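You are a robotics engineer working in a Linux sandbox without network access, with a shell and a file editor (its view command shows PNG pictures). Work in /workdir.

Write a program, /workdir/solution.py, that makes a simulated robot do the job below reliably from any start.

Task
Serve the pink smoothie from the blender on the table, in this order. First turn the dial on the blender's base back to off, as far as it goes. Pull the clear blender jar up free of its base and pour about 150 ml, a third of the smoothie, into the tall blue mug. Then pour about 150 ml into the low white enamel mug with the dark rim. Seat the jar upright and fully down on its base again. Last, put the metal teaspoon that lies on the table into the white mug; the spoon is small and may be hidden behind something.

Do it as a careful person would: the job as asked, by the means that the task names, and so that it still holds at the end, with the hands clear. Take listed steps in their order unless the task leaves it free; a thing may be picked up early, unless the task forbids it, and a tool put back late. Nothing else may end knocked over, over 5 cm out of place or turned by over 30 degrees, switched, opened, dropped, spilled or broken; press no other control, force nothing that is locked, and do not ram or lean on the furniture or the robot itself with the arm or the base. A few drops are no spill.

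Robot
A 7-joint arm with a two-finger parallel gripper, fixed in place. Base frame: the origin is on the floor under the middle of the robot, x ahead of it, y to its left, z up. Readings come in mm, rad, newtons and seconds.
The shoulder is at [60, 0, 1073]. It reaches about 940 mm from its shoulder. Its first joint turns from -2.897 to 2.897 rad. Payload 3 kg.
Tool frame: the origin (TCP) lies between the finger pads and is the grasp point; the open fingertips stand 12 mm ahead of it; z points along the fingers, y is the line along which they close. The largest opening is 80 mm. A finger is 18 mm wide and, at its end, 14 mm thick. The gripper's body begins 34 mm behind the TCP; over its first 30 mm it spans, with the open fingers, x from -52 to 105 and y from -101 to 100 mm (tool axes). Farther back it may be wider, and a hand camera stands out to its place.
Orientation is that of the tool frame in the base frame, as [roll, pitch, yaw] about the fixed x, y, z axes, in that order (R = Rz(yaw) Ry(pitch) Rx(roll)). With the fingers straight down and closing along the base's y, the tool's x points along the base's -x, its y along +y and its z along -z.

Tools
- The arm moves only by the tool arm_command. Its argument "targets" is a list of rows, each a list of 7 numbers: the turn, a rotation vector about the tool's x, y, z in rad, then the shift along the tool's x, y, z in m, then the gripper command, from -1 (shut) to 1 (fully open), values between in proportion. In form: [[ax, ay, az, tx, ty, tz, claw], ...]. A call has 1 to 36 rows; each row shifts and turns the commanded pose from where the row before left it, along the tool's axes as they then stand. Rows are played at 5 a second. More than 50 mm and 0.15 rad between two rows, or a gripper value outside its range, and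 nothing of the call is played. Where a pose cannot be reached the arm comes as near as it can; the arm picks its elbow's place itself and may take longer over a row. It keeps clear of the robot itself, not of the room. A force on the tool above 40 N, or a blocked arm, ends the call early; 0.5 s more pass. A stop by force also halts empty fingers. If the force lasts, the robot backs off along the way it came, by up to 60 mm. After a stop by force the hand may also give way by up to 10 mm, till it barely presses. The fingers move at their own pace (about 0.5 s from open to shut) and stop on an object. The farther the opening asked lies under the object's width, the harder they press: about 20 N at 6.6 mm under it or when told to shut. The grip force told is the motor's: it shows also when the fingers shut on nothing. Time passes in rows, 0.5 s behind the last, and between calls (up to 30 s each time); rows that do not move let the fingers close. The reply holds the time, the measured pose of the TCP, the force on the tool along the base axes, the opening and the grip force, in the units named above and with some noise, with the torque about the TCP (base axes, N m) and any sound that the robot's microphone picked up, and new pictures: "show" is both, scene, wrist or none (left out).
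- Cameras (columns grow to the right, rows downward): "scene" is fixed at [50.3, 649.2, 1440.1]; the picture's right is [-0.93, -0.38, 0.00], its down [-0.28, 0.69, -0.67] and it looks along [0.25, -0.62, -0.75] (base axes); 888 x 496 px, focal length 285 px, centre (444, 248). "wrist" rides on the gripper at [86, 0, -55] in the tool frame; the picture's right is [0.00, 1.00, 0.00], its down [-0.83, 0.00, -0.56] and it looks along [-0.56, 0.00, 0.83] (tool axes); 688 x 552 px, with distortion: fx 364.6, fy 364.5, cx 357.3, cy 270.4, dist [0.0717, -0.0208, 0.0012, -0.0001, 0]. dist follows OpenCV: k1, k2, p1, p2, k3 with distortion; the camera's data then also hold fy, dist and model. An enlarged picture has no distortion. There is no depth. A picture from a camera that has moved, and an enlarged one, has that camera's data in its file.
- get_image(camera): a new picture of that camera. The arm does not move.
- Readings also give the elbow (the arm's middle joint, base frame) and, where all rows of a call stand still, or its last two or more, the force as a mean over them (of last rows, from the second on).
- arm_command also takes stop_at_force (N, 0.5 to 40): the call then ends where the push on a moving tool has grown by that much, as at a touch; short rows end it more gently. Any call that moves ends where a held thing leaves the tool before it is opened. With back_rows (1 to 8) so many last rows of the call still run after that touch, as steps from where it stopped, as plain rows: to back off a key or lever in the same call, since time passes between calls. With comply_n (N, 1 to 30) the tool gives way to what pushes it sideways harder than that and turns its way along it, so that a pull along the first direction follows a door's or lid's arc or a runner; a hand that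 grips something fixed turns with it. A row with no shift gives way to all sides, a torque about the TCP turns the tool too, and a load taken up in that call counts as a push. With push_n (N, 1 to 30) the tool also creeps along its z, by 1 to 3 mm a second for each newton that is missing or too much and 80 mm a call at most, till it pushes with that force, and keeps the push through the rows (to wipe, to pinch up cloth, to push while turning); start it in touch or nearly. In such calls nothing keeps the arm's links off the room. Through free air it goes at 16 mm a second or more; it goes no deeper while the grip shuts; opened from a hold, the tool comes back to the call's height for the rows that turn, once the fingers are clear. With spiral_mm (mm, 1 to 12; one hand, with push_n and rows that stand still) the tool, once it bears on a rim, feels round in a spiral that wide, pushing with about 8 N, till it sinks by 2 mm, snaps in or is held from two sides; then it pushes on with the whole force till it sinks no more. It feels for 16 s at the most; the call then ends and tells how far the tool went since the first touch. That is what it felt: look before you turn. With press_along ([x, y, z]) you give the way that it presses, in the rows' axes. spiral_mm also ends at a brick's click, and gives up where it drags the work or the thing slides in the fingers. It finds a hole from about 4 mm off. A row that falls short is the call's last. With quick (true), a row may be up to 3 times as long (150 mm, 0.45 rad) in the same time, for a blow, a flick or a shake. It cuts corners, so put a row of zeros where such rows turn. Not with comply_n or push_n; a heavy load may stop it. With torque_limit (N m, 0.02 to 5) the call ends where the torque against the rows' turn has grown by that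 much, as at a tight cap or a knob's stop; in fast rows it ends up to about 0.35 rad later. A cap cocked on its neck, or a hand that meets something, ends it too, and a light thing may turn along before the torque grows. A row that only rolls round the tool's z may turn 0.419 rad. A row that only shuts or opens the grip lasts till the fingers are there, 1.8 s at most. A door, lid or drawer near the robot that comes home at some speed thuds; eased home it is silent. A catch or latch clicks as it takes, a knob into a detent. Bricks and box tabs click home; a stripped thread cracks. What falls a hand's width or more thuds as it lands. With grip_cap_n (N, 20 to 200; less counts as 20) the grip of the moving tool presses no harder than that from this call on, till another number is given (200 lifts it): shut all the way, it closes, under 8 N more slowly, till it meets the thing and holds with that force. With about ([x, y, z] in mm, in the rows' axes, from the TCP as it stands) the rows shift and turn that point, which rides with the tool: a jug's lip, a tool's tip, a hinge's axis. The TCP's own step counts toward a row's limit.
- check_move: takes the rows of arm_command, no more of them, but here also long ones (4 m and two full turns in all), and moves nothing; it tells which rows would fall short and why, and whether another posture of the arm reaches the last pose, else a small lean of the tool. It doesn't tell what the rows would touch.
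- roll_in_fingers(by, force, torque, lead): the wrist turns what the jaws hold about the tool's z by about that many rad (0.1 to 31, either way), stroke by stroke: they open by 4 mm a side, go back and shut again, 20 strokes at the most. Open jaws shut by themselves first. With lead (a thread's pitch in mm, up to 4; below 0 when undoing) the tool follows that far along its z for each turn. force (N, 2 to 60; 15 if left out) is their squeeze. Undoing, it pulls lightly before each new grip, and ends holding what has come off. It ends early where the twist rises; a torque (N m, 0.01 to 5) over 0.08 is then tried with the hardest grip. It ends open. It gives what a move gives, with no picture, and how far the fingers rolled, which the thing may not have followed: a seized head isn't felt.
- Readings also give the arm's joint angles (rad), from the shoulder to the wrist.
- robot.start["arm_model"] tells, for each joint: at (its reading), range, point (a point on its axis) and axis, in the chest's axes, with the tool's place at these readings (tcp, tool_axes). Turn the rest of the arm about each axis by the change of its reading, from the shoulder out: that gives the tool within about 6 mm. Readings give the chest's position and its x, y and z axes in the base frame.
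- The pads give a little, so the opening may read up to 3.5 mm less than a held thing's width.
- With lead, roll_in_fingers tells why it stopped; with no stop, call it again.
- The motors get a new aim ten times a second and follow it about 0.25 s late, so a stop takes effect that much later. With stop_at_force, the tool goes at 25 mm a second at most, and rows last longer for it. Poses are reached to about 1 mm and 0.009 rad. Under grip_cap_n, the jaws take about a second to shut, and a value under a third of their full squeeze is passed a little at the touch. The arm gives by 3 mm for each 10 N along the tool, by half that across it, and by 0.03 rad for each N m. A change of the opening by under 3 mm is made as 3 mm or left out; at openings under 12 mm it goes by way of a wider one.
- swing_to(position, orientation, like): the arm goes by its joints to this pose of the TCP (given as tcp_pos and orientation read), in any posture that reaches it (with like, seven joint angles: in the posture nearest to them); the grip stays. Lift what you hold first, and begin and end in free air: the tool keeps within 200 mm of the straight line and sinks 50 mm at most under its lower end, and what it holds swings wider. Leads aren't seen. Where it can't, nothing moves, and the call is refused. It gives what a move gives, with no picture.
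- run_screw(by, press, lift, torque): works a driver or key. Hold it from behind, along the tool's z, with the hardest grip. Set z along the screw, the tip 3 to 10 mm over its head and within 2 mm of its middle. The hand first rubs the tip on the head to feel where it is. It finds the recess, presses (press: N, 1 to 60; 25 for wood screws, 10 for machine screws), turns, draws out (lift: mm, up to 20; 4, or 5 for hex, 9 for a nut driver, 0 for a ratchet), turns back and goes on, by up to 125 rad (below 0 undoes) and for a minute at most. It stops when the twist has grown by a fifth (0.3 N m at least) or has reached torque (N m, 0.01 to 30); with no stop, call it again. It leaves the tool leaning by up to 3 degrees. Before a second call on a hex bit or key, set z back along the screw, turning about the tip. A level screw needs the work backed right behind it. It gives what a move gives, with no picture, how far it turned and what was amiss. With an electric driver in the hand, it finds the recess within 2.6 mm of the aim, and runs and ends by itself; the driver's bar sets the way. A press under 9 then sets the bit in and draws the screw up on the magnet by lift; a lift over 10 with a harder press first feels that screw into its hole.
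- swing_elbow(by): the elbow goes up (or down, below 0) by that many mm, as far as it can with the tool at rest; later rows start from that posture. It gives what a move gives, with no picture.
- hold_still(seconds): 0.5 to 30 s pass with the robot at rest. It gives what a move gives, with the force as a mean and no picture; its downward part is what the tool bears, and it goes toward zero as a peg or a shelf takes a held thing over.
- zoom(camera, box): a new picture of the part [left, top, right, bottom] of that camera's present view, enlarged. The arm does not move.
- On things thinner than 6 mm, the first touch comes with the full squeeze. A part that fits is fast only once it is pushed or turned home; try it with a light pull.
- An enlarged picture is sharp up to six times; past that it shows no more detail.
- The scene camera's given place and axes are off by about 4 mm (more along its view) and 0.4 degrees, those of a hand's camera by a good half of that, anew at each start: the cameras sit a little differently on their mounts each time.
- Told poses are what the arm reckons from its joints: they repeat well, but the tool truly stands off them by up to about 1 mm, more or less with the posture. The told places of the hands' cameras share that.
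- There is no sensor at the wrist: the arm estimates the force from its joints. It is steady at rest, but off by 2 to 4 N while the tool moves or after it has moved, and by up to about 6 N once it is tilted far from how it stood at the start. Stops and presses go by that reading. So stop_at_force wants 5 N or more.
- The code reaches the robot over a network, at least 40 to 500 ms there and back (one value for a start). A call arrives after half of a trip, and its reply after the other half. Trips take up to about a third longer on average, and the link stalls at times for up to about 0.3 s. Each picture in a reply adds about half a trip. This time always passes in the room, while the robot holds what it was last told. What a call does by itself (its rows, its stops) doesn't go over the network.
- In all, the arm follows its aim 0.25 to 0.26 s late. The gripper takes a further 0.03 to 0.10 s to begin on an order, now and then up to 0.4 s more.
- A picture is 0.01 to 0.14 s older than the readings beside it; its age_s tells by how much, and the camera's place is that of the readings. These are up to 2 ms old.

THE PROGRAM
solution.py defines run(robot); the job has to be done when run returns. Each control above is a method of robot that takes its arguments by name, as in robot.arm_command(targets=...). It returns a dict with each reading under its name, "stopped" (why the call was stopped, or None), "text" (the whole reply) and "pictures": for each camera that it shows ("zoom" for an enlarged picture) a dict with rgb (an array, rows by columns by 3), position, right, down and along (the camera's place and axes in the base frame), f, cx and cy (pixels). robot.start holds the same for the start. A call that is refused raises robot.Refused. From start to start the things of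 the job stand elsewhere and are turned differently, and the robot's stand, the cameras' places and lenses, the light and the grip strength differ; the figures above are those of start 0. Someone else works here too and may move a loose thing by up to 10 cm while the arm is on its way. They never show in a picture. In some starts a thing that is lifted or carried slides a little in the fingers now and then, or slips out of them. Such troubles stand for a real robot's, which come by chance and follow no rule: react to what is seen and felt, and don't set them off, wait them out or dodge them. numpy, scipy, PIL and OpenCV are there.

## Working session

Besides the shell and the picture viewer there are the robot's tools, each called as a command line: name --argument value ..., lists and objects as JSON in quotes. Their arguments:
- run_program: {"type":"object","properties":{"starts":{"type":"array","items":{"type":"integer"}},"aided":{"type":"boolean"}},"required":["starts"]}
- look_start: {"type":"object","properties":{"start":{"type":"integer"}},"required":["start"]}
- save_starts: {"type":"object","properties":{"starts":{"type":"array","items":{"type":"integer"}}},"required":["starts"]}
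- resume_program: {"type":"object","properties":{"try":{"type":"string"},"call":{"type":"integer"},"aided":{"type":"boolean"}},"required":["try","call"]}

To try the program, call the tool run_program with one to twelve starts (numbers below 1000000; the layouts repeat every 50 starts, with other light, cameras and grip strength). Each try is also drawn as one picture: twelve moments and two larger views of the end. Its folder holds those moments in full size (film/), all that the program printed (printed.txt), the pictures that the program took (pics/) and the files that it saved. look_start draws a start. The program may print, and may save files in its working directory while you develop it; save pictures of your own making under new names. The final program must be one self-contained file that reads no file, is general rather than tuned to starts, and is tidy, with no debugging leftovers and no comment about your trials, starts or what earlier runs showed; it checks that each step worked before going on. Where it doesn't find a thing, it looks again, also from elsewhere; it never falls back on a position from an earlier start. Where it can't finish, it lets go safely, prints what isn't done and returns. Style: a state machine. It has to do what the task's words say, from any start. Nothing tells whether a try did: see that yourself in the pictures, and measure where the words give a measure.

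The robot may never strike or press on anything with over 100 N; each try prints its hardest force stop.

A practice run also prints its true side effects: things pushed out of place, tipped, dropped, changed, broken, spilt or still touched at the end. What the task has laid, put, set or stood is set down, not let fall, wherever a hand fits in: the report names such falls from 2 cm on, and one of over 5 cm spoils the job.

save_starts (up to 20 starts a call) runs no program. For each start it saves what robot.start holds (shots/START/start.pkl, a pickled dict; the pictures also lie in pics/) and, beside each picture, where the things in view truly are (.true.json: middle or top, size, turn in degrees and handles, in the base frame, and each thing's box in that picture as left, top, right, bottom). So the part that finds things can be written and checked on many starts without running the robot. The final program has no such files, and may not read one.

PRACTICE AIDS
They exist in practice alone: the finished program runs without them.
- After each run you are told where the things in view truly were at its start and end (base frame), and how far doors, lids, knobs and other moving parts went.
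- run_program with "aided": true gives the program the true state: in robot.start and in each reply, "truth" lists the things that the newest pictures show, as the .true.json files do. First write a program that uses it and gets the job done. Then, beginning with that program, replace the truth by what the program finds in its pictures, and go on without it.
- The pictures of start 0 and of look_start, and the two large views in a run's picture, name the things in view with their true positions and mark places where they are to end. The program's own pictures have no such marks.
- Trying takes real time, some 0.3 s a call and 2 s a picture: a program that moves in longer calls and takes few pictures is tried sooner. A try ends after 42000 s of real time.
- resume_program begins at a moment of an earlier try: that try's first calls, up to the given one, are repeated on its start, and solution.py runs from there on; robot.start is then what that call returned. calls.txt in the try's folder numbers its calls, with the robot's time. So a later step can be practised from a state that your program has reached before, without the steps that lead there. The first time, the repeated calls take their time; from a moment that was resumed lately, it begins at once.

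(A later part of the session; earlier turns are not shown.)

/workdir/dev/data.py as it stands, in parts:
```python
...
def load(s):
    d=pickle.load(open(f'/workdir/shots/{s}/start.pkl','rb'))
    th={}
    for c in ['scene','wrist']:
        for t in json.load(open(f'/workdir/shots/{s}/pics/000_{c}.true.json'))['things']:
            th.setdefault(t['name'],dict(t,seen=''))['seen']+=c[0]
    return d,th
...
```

```bash
cd /workdir; ls; ls dev keep runs | head -120; nproc; free -g
```

```text
dev
keep
pics
runs
shots
solution.py
start0
t0.txt
dev:
data.py
e1.py
e10.py
e11.py
e12.py
e2.py
e3.py
e4.py
e5.py
e6.py
e7.py
e8.py
e9.py
jar0.py
jar1.py
kin.py
lib0.py
plan0.py
sheet.py
skin.py
timed.py
vis.py

keep:
010
011
013_0
013_100
013_50
014_0
014_100
014_50
016_0.pkl
016_100.pkl
016_150.pkl
016_200.pkl
016_250.pkl
016_300.pkl
016_350.pkl
016_50.pkl

runs:
003_start0
004_start0
005_start0
006_start0
007_start0
008_start0
009_start0
010_start0
011_start0
012_start0
012_start100
012_start50
013_start0
013_start100
013_start50
014_start0
014_start100
014_start50
015_start0
015_start100
015_start150
015_start200
015_start250
015_start50
016_start0
016_start100
016_start150
016_start200
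016_start250
016_start300
016_start350
016_start50
2
               total        used        free      shared  buff/cache   available
Mem:               3           0           3           0           0           3
Swap:              0           0           0
```

```bash
cd /workdir; for f in lib0 kin plan0; do echo "=== $f"; cat dev/$f.py; done
```

```text
=== lib0
import numpy as np, cv2, pickle, json
from scipy.spatial.transform import Rotation as Rot
UP=np.array([0,0,1.])
def unit(v):
    v=np.asarray(v,float); return v/np.linalg.norm(v)
def rot(axis,ang): return Rot.from_rotvec(unit(axis)*ang).as_matrix()
def frame(z,x):
    z=unit(z); x=np.asarray(x,float); x=unit(x-z*(x@z)); return np.column_stack([x,np.cross(z,x),z])
def hdir(deg): return np.array([np.cos(np.radians(deg)),np.sin(np.radians(deg)),0])
CAM_AT=np.array([86.,0,-55]); CAM_TILT=np.arcsin(0.5621)
def cam_pose(eye,target,up):
    R=frame(np.asarray(target,float)-eye,up)@rot([0,1,0],CAM_TILT)
    return eye-R@CAM_AT,R
class Arm:
    def __init__(s,robot):
        s.r=robot; s.last=robot.start; s.claw=1. if s.last['grip_width']>70 else -1.; s.truth={}; s.note(s.last); s.log=[]
    def note(s,r):
        if 'tcp_pos' in r: s.last=r
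        for t in (r.get('truth') or []):
            s.truth[t['name']]=t
        return r
    @property
    def p(s): return np.array(s.last['tcp_pos'],float)
    @property
    def R(s): return Rot.from_euler('xyz',s.last['orientation']).as_matrix()
    def rows(s,poses,step,turn,claw):
        p,R=s.p,s.R; out=[]
        for q,Q in poses:
            w=Rot.from_matrix(R.T@Q).as_rotvec(); d=np.asarray(q)-p
            n=max(1,int(np.ceil(max(np.linalg.norm(d)/step,np.linalg.norm(w)/turn))))
            for i in range(n):
                out.append([*(w/n),*(R.T@d/n/1000),claw]); R=R@Rot.from_rotvec(w/n).as_matrix()
            p=np.asarray(q,float)
        return [[float(v) for v in r] for r in out]
    def path(s,poses,step=40,turn=.14,claw=None,hold=0,show=None,**kw):
        if claw is not None: s.claw=claw
        rows=s.rows(poses,step,turn,s.claw)+[[0.]*6+[s.claw]]*hold
        for i in range(0,len(rows),36):
            k=dict(kw)
            if show and i+36>=len(rows): k['show']=show
            r=s.note(s.r.arm_command(targets=rows[i:i+36],**k))
            if r['stopped']: print('STOP',r['stopped']); break
        return r
    def go(s,p,R=None,**kw): return s.path([(p,s.R if R is None else R)],**kw)
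    def swing(s,p,R,like=None):
        k={} if like is None else {'like':[float(v) for v in like]}
        r=s.note(s.r.swing_to(position=[float(v) for v in p],orientation=[float(v) for v in Rot.from_matrix(R).as_euler('xyz')],**k))
        if r['stopped']: print('STOP',r['stopped'])
        return r
    def grip(s,w,n=1,**kw):
        s.claw=float(w/40-1); return s.note(s.r.arm_command(targets=[[0.]*6+[s.claw]]*n,**kw))
    def pic(s,c='wrist'): return s.note(s.r.get_image(camera=c))['pictures'][c]
    def zoom(s,box,c='wrist'): return s.note(s.r.zoom(camera=c,box=[int(v) for v in box]))['pictures']['zoom']
    def say(s,tag=''):
        l=s.last; print(tag,'t',l['clock'],'p',l['tcp_pos'],'F',l['wrist_force'],'T',l['ft_torque'],'w',l['grip_width'],l['finger_force'],'q',l['joint angles'])
=== kin
class Kinematics:
    """The arm's joints and a skin of spheres, for many postures at once."""

    def __init__(self, start):
        model = start['arm_model']
        chest, axes = np.array(start['chest position']), np.array(start['chest axes'])
        self.home = np.array(model['at'])
        self.low, self.high = np.array(model['range']).T
        self.points = chest + np.array(model['point']) @ axes
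        self.axes = np.array([unit(a) for a in np.array(model['axis']) @ axes])
        self.tcp = np.array(start['tcp_pos'])
        self.tool = Rot.from_euler('xyz', start['orientation']).as_matrix()
        self.cross = np.cross(np.eye(3)[None], self.axes[:, None, :])
        self.shoulder = self.points[1]
        elbow, wrist = self.points[3], self.points[5]
        upper, hinge, fore, side = self.axes[2:6]
        skin = [(2, self.shoulder + upper * s, 62) for s in (130, 200, 270)]
        skin += [(3, elbow + hinge * s, 60) for s in (-55, 0, 55)]
        skin += [(4, wrist - fore * back + side * out, r) for back, out, r in (
            (300, 0, 62), (230, 0, 60), (180, 45, 52), (130, 80, 42), (80, 90, 44), (0, 78, 56), (0, 35, 56))]
        skin += [(5, wrist - side * 5, 54)]
        skin += [(5, self.tcp - self.tool[:, 2] * s, 54) for s in (190, 250)]
        skin += [(6, self.tcp + self.tool @ at, r) for *at, r in HAND_SKIN]
        self.link = np.array([s[0] for s in skin])
        self.skin = np.array([s[1] for s in skin])
        self.radii = np.array([s[2] for s in skin], float)

    def links(self, q):
        turn, shift = np.tile(np.eye(3), (len(q), 1, 1)), np.zeros((len(q), 3))
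        turns, shifts = [], []
        for k, point, angle in zip(self.cross, self.points, (q - self.home).T):
            angle = angle[:, None, None]
            after = turn @ (np.eye(3) + np.sin(angle) * k + (1 - np.cos(angle)) * (k @ k))
            turn, shift = after, shift + (turn - after) @ point
            turns.append(turn)
            shifts.append(shift)
        return np.stack(turns, 1), np.stack(shifts, 1)

    def tool_pose(self, q):
        turns, shifts = self.links(q)
        return turns[:, 6] @ self.tcp + shifts[:, 6], turns[:, 6] @ self.tool

    def spheres(self, q):
        turns, shifts = self.links(q)
        return np.einsum('nsij,sj->nsi', turns[:, self.link], self.skin) + shifts[:, self.link]

    def solve(self, q, p, R, steps=40):
        """Postures near q that put the tool at (p, R), and which of them got there."""
        for _ in range(steps):
            turns, shifts = self.links(q)
            tcp = turns[:, 6] @ self.tcp + shifts[:, 6]
            twist = Rot.from_matrix(R @ (turns[:, 6] @ self.tool).transpose(0, 2, 1)).as_rotvec()
            error = np.hstack([(p - tcp) / 300, twist])
            miss = np.linalg.norm(error, axis=1)
            if miss.max() < 1e-3:
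                break
            axes = np.einsum('nkij,kj->nki', turns, self.axes)
            points = np.einsum('nkij,kj->nki', turns, self.points) + shifts
            jac = np.concatenate([np.cross(axes, tcp[:, None] - points) / 300, axes], 2)
            for _ in range(2):
                gram = jac.transpose(0, 2, 1) @ jac + 2e-3 * np.eye(6)
                step = (jac @ np.linalg.solve(gram, error[..., None]))[..., 0]
                stuck = ((q <= self.low) & (step < 0)) | ((q >= self.high) & (step > 0))
                jac = jac * ~stuck[..., None]
            step *= np.minimum(1, 0.4 / np.maximum(np.abs(step).max(1, keepdims=True), 1e-9))
            q = np.clip(q + step, self.low, self.high)
        return q, miss < 4e-3

    def slack(self, q):
        """How far the postures are from the joints' stops and from a stretched elbow, in rad."""
        return np.minimum(np.minimum(q - self.low, self.high - q).min(-1), q[..., 3] - 0.55)

    def seeds(self, count, rng):
        return rng.uniform(self.low, self.high, (count, 7)) * [0.6, 0.8, 0.7, 1, 0.9, 1, 1]
=== plan0
import warnings; warnings.filterwarnings('ignore',message='Gimbal')
def gaps(S,radii,cyl,table=760):
    cyl=np.array(cyl,float)
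    dr=np.linalg.norm(S[...,None,:2]-cyl[:,:2],axis=-1)-cyl[:,2]; dz=np.maximum(S[...,None,2]-cyl[:,4],cyl[:,3]-S[...,None,2])
    d=np.hypot(np.maximum(dr,0),np.maximum(dz,0))+np.minimum(np.maximum(dr,dz),0)
    return (np.minimum(d.min(-1),S[...,2]-table)-radii).min(-1)
class Arm2(Arm):
    def __init__(s,robot,start=None):
        Arm.__init__(s,robot); s.K=Kinematics(start or robot.start); s.rng=np.random.default_rng(0); s.cyl=[]
    @property
    def q(s): return np.array(s.last['joint angles'])
    def gap(s,q): return gaps(s.K.spheres(q),s.K.radii,s.cyl)
    def line(s,a,b): return s.gap(np.linspace(a,b,int(np.abs(a-b).max()/.05)+2)).min()
    def postures(s,p,R):
        q,ok=s.K.solve(np.vstack([s.q,s.K.seeds(200,s.rng)]),p,R); q=q[ok]
        return q[(s.gap(q)>10)&(s.K.slack(q)>.15)]
    def travel(s,p,R,q=None):
        if q is None:
            qs=s.postures(p,R); q=qs[np.argmin(np.linalg.norm(qs-s.q,axis=1)-np.minimum(s.gap(qs),80)/40-3*np.minimum(s.K.slack(qs),.5))]
        need=min(30,s.gap(np.array([s.q,q])).min()-3); way=[q]
        if s.line(s.q,q)<need:
            vs=np.clip((s.q+q)/2+s.rng.normal(size=(400,7))*np.linspace(.1,1,400)[:,None],s.K.low+.2,s.K.high-.2)
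            way=[next(v for v in vs[s.gap(vs)>40] if min(s.line(s.q,v),s.line(v,q))>=need),q]
        for w in way:
            n=int(np.abs(w-s.q).max()/1.6)+1
            for v in np.linspace(s.q,w,n+1)[1:]:
                P,RR=s.K.tool_pose(v[None]); s.swing(P[0],RR[0],v); print('  swing',s.last['clock'],'qerr',np.abs(s.q-v).max().round(3))
def mug_axis(t,r):
    return np.r_[t['centre'][:2],760]-hdir(t['yaw'])*(t['size'][0]/2-r)
def true_world(T):
    j=T['blender jar']; B=np.r_[j['centre'][:2],760]+hdir(j['yaw'])*14.2; h=hdir(j['yaw']+150)
    b=mug_axis(T['tall mug'],39); w=mug_axis(T['enamel mug'],43)
    room=lambda x,y:(B+hdir(j['yaw']-8)*x+hdir(j['yaw']+82)*y)[:2]
    return B,h,b,w,[(*B[:2],75,760,1118),(*(B+h*90)[:2],25,940,1100),(*B[:2],98,760,865),(*B[:2],63,760,916),(*b[:2],75,760,885),(*w[:2],75,760,840),(*room(190,227),90,760,1035),(*room(45,-485),150,760,951),(*room(175,-75),80,760,871),(*room(330,-150),150,760,1000)]
```

```bash
cd /workdir; for f in jar0 jar1 timed e12; do echo "=== $f"; cat dev/$f.py; done; wc dev/skin.py; head -c 1500 dev/skin.py
```

```text
=== jar0
def ring(r,z,n,s): return [(r*np.cos(a),r*np.sin(a),z,s) for a in np.arange(n)*2*np.pi/n]
JAR=np.array(ring(38,12,8,14)+[(0,0,58,60),(0,0,105,64),(0,0,150,67)]+ring(56,190,10,13)+ring(68,217,16,7))
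def jar_frame(az,tilt): return rot(UP,np.radians(az))@rot([0,1,0],np.radians(tilt))
LIP=np.array([73,0,223.])
def interp(keys,step=25,turn=.09):
    out=[np.array(keys[0],float)]
    for k in keys[1:]:
        k=np.array(k,float); d=k-out[-1]; n=int(max(np.linalg.norm(d[:3])/step,np.radians(np.abs(d[3:]).max())/turn))+1
        out+=list(np.linspace(out[-1],k,n+1)[1:])
    return out
class Hold:
    def __init__(s,beta,zg,z0=1):
        s.R=frame([np.cos(np.radians(beta)),0,np.sin(np.radians(beta))],UP); s.p=np.array([-103,0,zg-895.])-s.R[:,2]*z0
    def tool(s,k):
        J=jar_frame(k[3],k[4]); o=k[:3]-J@LIP
        return o+J@s.p,J@s.R
    def spheres(s,k):
        J=jar_frame(k[3],k[4]); return k[:3]+(JAR[:,:3]-LIP)@J.T
def lipkey(o,az,tilt): return np.r_[o+jar_frame(az,tilt)@LIP,az,tilt]
def simulate(a,H,q,keys):
    q=q[None]; g=1e9; sl=9; jg=1e9
    for k in interp(keys):
        q,ok=a.K.solve(q,*H.tool(k),steps=8)
        if not ok[0]: return None
        g=min(g,a.gap(q)[0]); sl=min(sl,a.K.slack(q)[0]); jg=min(jg,gaps(H.spheres(k),JAR[:,3],a.cyl))
    return round(g),round(jg),round(sl,2),q[0].round(2)
=== jar1
def grip_pose(rel,psi,zg,z0=3):
    R=rot(UP,np.radians(psi))@frame([np.cos(np.radians(rel)),0,np.sin(np.radians(rel))],UP)
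    return np.array([-103.7,0,zg])-R[:,2]*z0,R
def tool_at(o,J,hold): return o+J@hold[0],J@hold[1]
def pivot_pose(S,az,t):
    J=jar_frame(az,t); return S+hdir(az)*(48-max(.25*t,25*np.tan(np.radians(t+11))-8.5))*1.0-J@[48,0,0],J
=== timed
import time,os
from scipy.optimize import least_squares
def start_no(): return int(os.getcwd().split('start')[-1])
class Timed:
    def __init__(s,robot,limit):
        s._r=robot; s.start=robot.start; s.Refused=robot.Refused; s._c=robot.start['clock']; s._limit=limit
        s._t0=time.time(); s._log=open('timing.txt','w'); s._n=0
    def __getattr__(s,name):
        def call(**k):
            t=time.time()
            if t-s._t0>s._limit: raise TimeoutError('real time guard')
            r=getattr(s._r,name)(**k); s._n+=1; c=r.get('clock',s._c)
            print(s._n,name,k.get('show',''),'at %.0f real %.1f sim %.1f clock %.1f'%(t-s._t0,time.time()-t,c-s._c,c),file=s._log,flush=True); s._c=c
            return r
        return call
def true_jar(j,o0,J0):
    """pose (origin, axes with x away from the handle) of the jar from its truth record"""
    B=rot(UP,np.radians(30))
    def res(x):
        J=Rot.from_rotvec(x[3:]).as_matrix()@J0; o=o0+x[:3]; M=J@B
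        c=o+M@[-14.2,0,111.5]; half=np.abs(M[2])@[88.5,74,111.5]
        yaw=np.degrees(np.arctan2(M[1,0],M[0,0]))
        return np.r_[c-j['centre'],o+J@[-103.7,0,127]-j['handles'][0],np.degrees(np.arccos(np.clip(J[2,2],-1,1)))-j['tilt'],
                     ((yaw-j['yaw']+180)%360-180)*np.hypot(M[0,0],M[1,0]),c[2]-half-j['foot_top_z'][0],c[2]+half-j['foot_top_z'][1],x[3:]*.5]
    r=least_squares(res,np.zeros(6),x_scale=[1,1,1,.01,.01,.01])
    return o0+r.x[:3],Rot.from_rotvec(r.x[3:]).as_matrix()@J0,np.abs(r.fun).max()
def in_hand(o,J,p,R):
    """rel, yaw about the bar, pry (deg), height of the pinch on the bar, bar's offset from the pad centre"""
    u=J[:,2]@R; rel=np.degrees(np.arctan2(u[2],u[0])); pry=np.degrees(np.arcsin(u[1]))
    z=R[:,2]@J; psi=np.degrees(np.arctan2(z[1],z[0])); c=(p+R[:,2]*3-o)@J
    d=(o+J@[-103.7,0,c[2]]-p-R[:,2]*3)@R
    return np.round([rel,psi,pry,c[2],d[2]*u[0]-d[0]*u[2]],1)
=== e12
np.set_printoptions(suppress=True)
def proj(c,P):
    d=np.asarray(P,float)-c['position']; z=d@c['along']
    return np.array([c['cx']+c['f']*(d@c['right'])/z,c['cy']+c['f']*(d@c['down'])/z])
def run(robot):
    import sys; sys.stdout=open('log.txt','w')
    robot=Timed(robot,4500)
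    try: job(robot)
    except TimeoutError as e: print(e)
def job(robot):
    zg,t1,t2={0:(128,74.5,78.5),50:(128,74,78),100:(125,75,79),150:(125,74.5,78),200:(128,74.5,78.5),250:(123,73.5,78.5),300:(125,75.5,79.5),350:(128,74.5,79)}[start_no()]
    a=Arm2(robot); B,h,b,w,a.cyl=true_world(a.truth); S=B+UP*135; rec=[]
    def zw(P,n,tag):
        u=proj(a.pic(),P); u=np.clip(u,[n,n*.8],[688-n,552-n*.8]); z=a.zoom([u[0]-n,u[1]-n*.8,u[0]+n,u[1]+n*.8]); rec.append((tag,z,None)); pickle.dump(rec,open('rec.pkl','wb'))
    def mugs(tag):
        for m,hgt,n in ((w,80,'white'),(b,125,'blue')):
            c=m+UP*hgt; p,Q=cam_pose(c+UP*240,c,[1,0,0]); a.travel(p,Q); zw(c,90,tag+n+'0')
            p,Q=cam_pose(c+UP*220-hdir(0)*(150 if n=='white' else 100),c,[1,0,1]); a.go(p,Q); zw(c,90,tag+n+'1')
    if start_no() in (0,50): mugs('empty')
    b0=32; rel=51+(128-zg)*1.2; hold=lambda r:grip_pose(r,0,zg,3)
    G,R=tool_at(S,jar_frame(-22,0),hold(b0))
    q,_=a.K.solve(np.array([[1.6,0.85,-0.3,1.73,-1.6,1.9,-0.73]]),G+h*100+UP*60,frame(-h,UP))
    a.travel(None,None,q[0]); side=(a.p,a.R); zw(B+UP*190,120,'level0')
    H=hold(b0)
    def jar(tag,rows=1):
        nonlocal H
        a.grip((a.claw+1)*40,rows,show='wrist'); j=a.truth['blender jar']; l=a.last
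        J0=a.R@H[1].T; o,J,e=true_jar(j,a.p-J0@H[0],J0); t=np.degrees(np.arccos(J[2,2])); H=((a.p-o)@J,J.T@a.R)
        print(tag,l['clock'],'tilt %.1f'%t,in_hand(o,J,a.p,a.R),'o',(o-S).round(),'e %.1f'%e,'F',l['wrist_force'],l['grip_width'],l['finger_force'],flush=True)
        rec.append((tag,l['pictures']['wrist'],(o,J,a.p,a.R))); pickle.dump(rec,open('rec.pkl','wb'))
        return o,J,t
    a.go(G+h*50,R,step=20,claw=0); a.go(G,R,step=10,hold=1); a.grip(0,2); jar('shut')
    tp=rel-b0
    a.path([tool_at(*pivot_pose(S,-22,t),hold(b0+t)) for t in np.linspace(0,tp,5)[1:]],step=5)
    a.go(a.p+UP*45+h*3,step=6); o,J,t=jar('lifted')
    if t>33 or a.last['grip_width']<10: return
    kup=k=lipkey(o,-22,t)
    def tool(x):
        J=jar_frame(x[3],x[4]); return tool_at(x[:3]-J@LIP,J,H)
    def to(*ks,hold=0,**kw):
        nonlocal k
        a.path([tool(x) for x in interp([k,*ks],**kw)[1:]],step=45,hold=hold); k=ks[-1]
    def pour(L,az,t0,t1,tag):
        to(np.r_[L+UP*15,az,t0],step=20,turn=.05); jar(tag+' ready')
        to(np.r_[L,az,t1-2],turn=.014); o,J,t=jar(tag+' flow')
        for i in range(3):
            to(np.r_[L,az,t1],turn=.008); o,J,t=jar(tag+' end',5)
            if t>t1-.5 and i: break
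        to(np.r_[L+UP*15,az,t1-8],turn=.04,hold=3); jar(tag+' back')
    azb,azw=-45,0
    Lb=b+UP*147-hdir(azb)*12; Lw=w+UP*102-hdir(azw)*12
    to(np.r_[Lb[:2],1150,azb,35],np.r_[Lb+UP*100,azb,50],step=30); jar('over blue')
    pour(Lb,azb,63,t1,'blue')
    to(np.r_[Lb+UP*110,azb,60],np.r_[Lw+UP*150,azw,60],step=30); jar('over white')
    pour(Lw,azw,t1-6,t2,'white')
    to(np.r_[Lw+UP*150,azw,55],kup+[0,0,60,0,0],kup,step=30); o,J,t=jar('above seat')
    if a.last['grip_width']<10: return
    pin=H[0]+H[1][:,2]*3; pin[0]=-103.7
    def seat(t,up=0,back=0):
        o,J=pivot_pose(S,-22,t); Rr=rot([0,1,0],np.radians(tp-t))@H[1]; P=pin+rot([0,1,0],np.radians(tp-t))@(H[0]-pin)
        return tool_at(o+UP*up+h*back,J,(P,Rr))
    a.go(*seat(tp,30,4),step=15); a.go(*seat(tp,3,4),step=10,stop_at_force=15)
    a.path([seat(t) for t in np.linspace(tp,0,5)[1:]],step=5,stop_at_force=20); o,J,t=jar('seated')
    if t>4: return
    a.grip(40,2); a.go(a.p+h*50,step=20); a.go(*side,show='wrist'); print(a.truth['blender jar']); zw(B+UP*170,120,'level1')
    a.go(G+h*90+UP*150); mugs('full')
  3  48 252 dev/skin.py
HAND_SKIN = ([(0, y, -57, 23) for y in range(-84, 85, 21)] + [(0, y, -84, 28) for y in range(-78, 79, 26)]
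             + [(0, 0, -140, 52), (0, -70, -122, 32), (0, 70, -122, 32), (-40, 0, -65, 25),
                (95, 0, -67, 22), (60, 0, -85, 12)])
```

```bash
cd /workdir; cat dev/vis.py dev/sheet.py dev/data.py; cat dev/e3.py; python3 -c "
import pickle
for s in (0,50,100,150,200,250,300,350):
    r=pickle.load(open(f'keep/016_{s}.pkl','rb')); print(s,[t for t,_,_ in r])
"; ls runs/016_start0 runs/016_start0/pics | head -30
```

```text
import json,cv2,numpy as np
from lib0 import *
def loadpic(f):
    c={k:(np.array(v,float) if isinstance(v,list) else v) for k,v in json.load(open(f[:-4]+'.json')).items()}
    c['rgb']=cv2.imread(f)[:,:,::-1].copy(); return c
def project(c,P):
    d=np.asarray(P,float)-c['position']; z=np.maximum(d@c['along'],1e-3)
    x=d@c['right']/z; y=d@c['down']/z
    if c.get('dist') is not None:
        k1,k2,p1,p2,k3=c['dist']; r2=np.minimum(x*x+y*y,2.2); g=1+k1*r2+k2*r2*r2+k3*r2**3
        x,y=x*g+2*p1*x*y+p2*(r2+2*x*x),y*g+p1*(r2+2*y*y)+2*p2*x*y
    return np.stack([c['cx']+c['f']*x,c['cy']+c.get('fy',c['f'])*y],-1)
def rect(c,o,u,v,ur,vr,s=3,grid=10):
    U,V=np.meshgrid(np.arange(ur[0],ur[1],1/s),np.arange(vr[1],vr[0],-1/s))
    px=project(c,np.asarray(o)+U[...,None]*np.asarray(u)+V[...,None]*np.asarray(v)).astype(np.float32)-0.5
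    im=cv2.remap(c['rgb'][:,:,::-1],px[...,0],px[...,1],cv2.INTER_CUBIC)
    if grid:
        for a in range(int(np.ceil(ur[0]/grid))*grid,ur[1],grid):
            for b in range(int(np.ceil(vr[0]/grid))*grid,vr[1],grid):
                cv2.circle(im,(int((a-ur[0])*s),int((vr[1]-b)*s)),1,(0,255,0),-1)
            if a%(2*grid)==0: cv2.putText(im,str(a),(int((a-ur[0])*s)-10,12),0,.4,(0,255,255))
        for b in range(int(np.ceil(vr[0]/grid))*grid,vr[1],grid):
            if b%(2*grid)==0: cv2.putText(im,str(b),(0,int((vr[1]-b)*s)+4),0,.4,(0,255,255))
    return im
import sys,cv2,numpy as np
def sheet(files,out,cols=3,scale=0.66):
    ims=[cv2.imread(f) if isinstance(f,str) else f for f in files]
    ims=[cv2.resize(i,None,fx=scale,fy=scale,interpolation=cv2.INTER_AREA) for i in ims]
    h=max(i.shape[0] for i in ims); w=max(i.shape[1] for i in ims)
    rows=(len(ims)+cols-1)//cols
    S=np.zeros((rows*h,cols*w,3),np.uint8)
    for k,i in enumerate(ims):
        if isinstance(files[k],str): cv2.putText(i,files[k][-30:],(3,14),0,0.45,(0,255,255),1)
        S[k//cols*h:k//cols*h+i.shape[0],k%cols*w:k%cols*w+i.shape[1]]=i
    cv2.imwrite(out,S)
if __name__=='__main__':
    sheet(sys.argv[4:],sys.argv[1],int(sys.argv[2]),float(sys.argv[3]))
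import pickle,json,numpy as np,glob,os
def load(s):
    d=pickle.load(open(f'/workdir/shots/{s}/start.pkl','rb'))
    th={}
    for c in ['scene','wrist']:
        for t in json.load(open(f'/workdir/shots/{s}/pics/000_{c}.true.json'))['things']:
            th.setdefault(t['name'],dict(t,seen=''))['seen']+=c[0]
    return d,th
def starts(): return sorted(map(int,os.listdir('/workdir/shots')))
def run(robot):
    a=Arm(robot)
    B=np.array([490,500,760.])
    n=hdir(-82); r=hdir(8); ax=n*np.cos(.09)+UP*np.sin(.09); u=np.cross(ax,r)
    front=B+[0,0,60]+n*78.8+ax*23.3
    phi,t=np.radians(-22),np.radians(48)
    up=u*np.cos(phi)+r*np.sin(phi); rt=np.cross(up,ax)
    R=frame(-(ax*np.cos(t)+up*np.sin(t)),ax)
    def tcp(deg,gap=0,e=8.):
        th=np.radians(deg); d=u*np.cos(th)+r*np.sin(th); side=-np.cross(d,ax)
        c=front-d*12+side*(5+gap)
        apex=c-ax*e+up*e/np.tan(t)
        return apex-rt*14+R[:,0]*9-R[:,2]*10
    a.grip(0)
    a.swing(tcp(60,10)+ax*70+UP*100,R); a.say()
    a.go(tcp(60,10)+ax*50,R,hold=2,show='wrist'); a.say()
    a.go(tcp(60,8),R,step=8,hold=3,show='both'); a.say('pre')
    for deg in (60,50,40,30,20,10,5,0,-4,-8,-12):
        a.go(tcp(deg),R,step=1,hold=3,stop_at_force=12); a.say(deg); print('   err',(a.p-tcp(deg)).round(1),[l for l in a.last['text'].split('\n') if 'sound' in l or 'hear' in l], a.truth['blender dial']['now'])
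        if deg in(30,0,-12): a.pic(); print(a.truth['blender dial']['now'])
    a.go(tcp(0,3),R,step=3)
    a.go(tcp(0,3)+ax*50,R,step=10,hold=2,show='wrist'); print(a.truth['blender dial']['now'])
    a.go(tcp(0,3)+ax*70+UP*200,R,claw=1)
    h=hdir(158); G=B+h*103+UP*300; R=frame(-h,UP)
    a.go(B+[-200,-120,360],a.R)
    a.swing(G+h*80+UP*20,R); a.say()
    a.go(G+h*60,R,hold=1,show='both',claw=.2); a.say()
    a.go(G,R,step=12,hold=3,show='wrist'); a.say('at')
    a.grip(0,4); a.say('shut')
    for dz in (2,4,7,10,15,25,40):
        a.go(G+UP*dz,R,step=2,hold=3); a.say(dz); print(a.last['text'].split('\n')[-1][:200])
    a.pic(); a.pic('scene'); print(a.truth['blender jar'])
    a.note(robot.hold_still(seconds=10)); a.say(); a.pic(); print(a.truth['blender jar'])
0 ['emptywhite0', 'emptywhite1', 'emptyblue0', 'emptyblue1', 'level0', 'shut', 'lifted', 'over blue', 'blue ready', 'blue flow', 'blue end', 'blue end', 'blue back', 'over white', 'white ready', 'white flow', 'white end', 'white end', 'white end', 'white back', 'above seat', 'seated', 'level1', 'fullwhite0', 'fullwhite1', 'fullblue0', 'fullblue1']
50 ['emptywhite0', 'emptywhite1', 'emptyblue0', 'emptyblue1', 'level0', 'shut', 'lifted', 'over blue', 'blue ready', 'blue flow', 'blue end', 'blue end', 'blue back', 'over white', 'white ready', 'white flow', 'white end', 'white end', 'white back', 'above seat', 'seated', 'level1', 'fullwhite0', 'fullwhite1', 'fullblue0', 'fullblue1']
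100 ['level0', 'shut', 'lifted', 'over blue', 'blue ready', 'blue flow', 'blue end', 'blue end', 'blue back', 'over white', 'white ready', 'white flow', 'white end', 'white end', 'white back', 'above seat', 'seated']
150 ['level0', 'shut', 'lifted', 'over blue', 'blue ready', 'blue flow', 'blue end', 'blue end', 'blue back', 'over white', 'white ready', 'white flow', 'white end', 'white end', 'white back', 'above seat', 'seated', 'level1', 'fullwhite0', 'fullwhite1', 'fullblue0', 'fullblue1']
200 ['level0', 'shut', 'lifted']
250 ['level0', 'shut', 'lifted']
300 ['level0', 'shut', 'lifted', 'over blue', 'blue ready', 'blue flow', 'blue end', 'blue end', 'blue back', 'over white', 'white ready', 'white flow', 'white end', 'white end', 'white back', 'above seat', 'seated', 'level1', 'fullwhite0', 'fullwhite1', 'fullblue0', 'fullblue1']
350 ['level0', 'shut', 'lifted', 'over blue', 'blue ready', 'blue flow', 'blue end', 'blue end', 'blue back', 'over white', 'white ready', 'white flow', 'white end', 'white end', 'white back', 'above seat', 'seated', 'level1', 'fullwhite0', 'fullwhite1', 'fullblue0', 'fullblue1']
runs/016_start0:
calls.txt
film
film.png
log.txt
pics
printed.txt
rec.pkl
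solution.py
timing.txt

runs/016_start0/pics:
000_scene.json
000_scene.png
000_wrist.json
000_wrist.png
004_wrist.json
004_wrist.png
005_zoom.json
005_zoom.png
007_wrist.json
007_wrist.png
008_zoom.json
008_zoom.png
011_wrist.json
011_wrist.png
012_zoom.json
012_zoom.png
014_wrist.json
014_wrist.png
```

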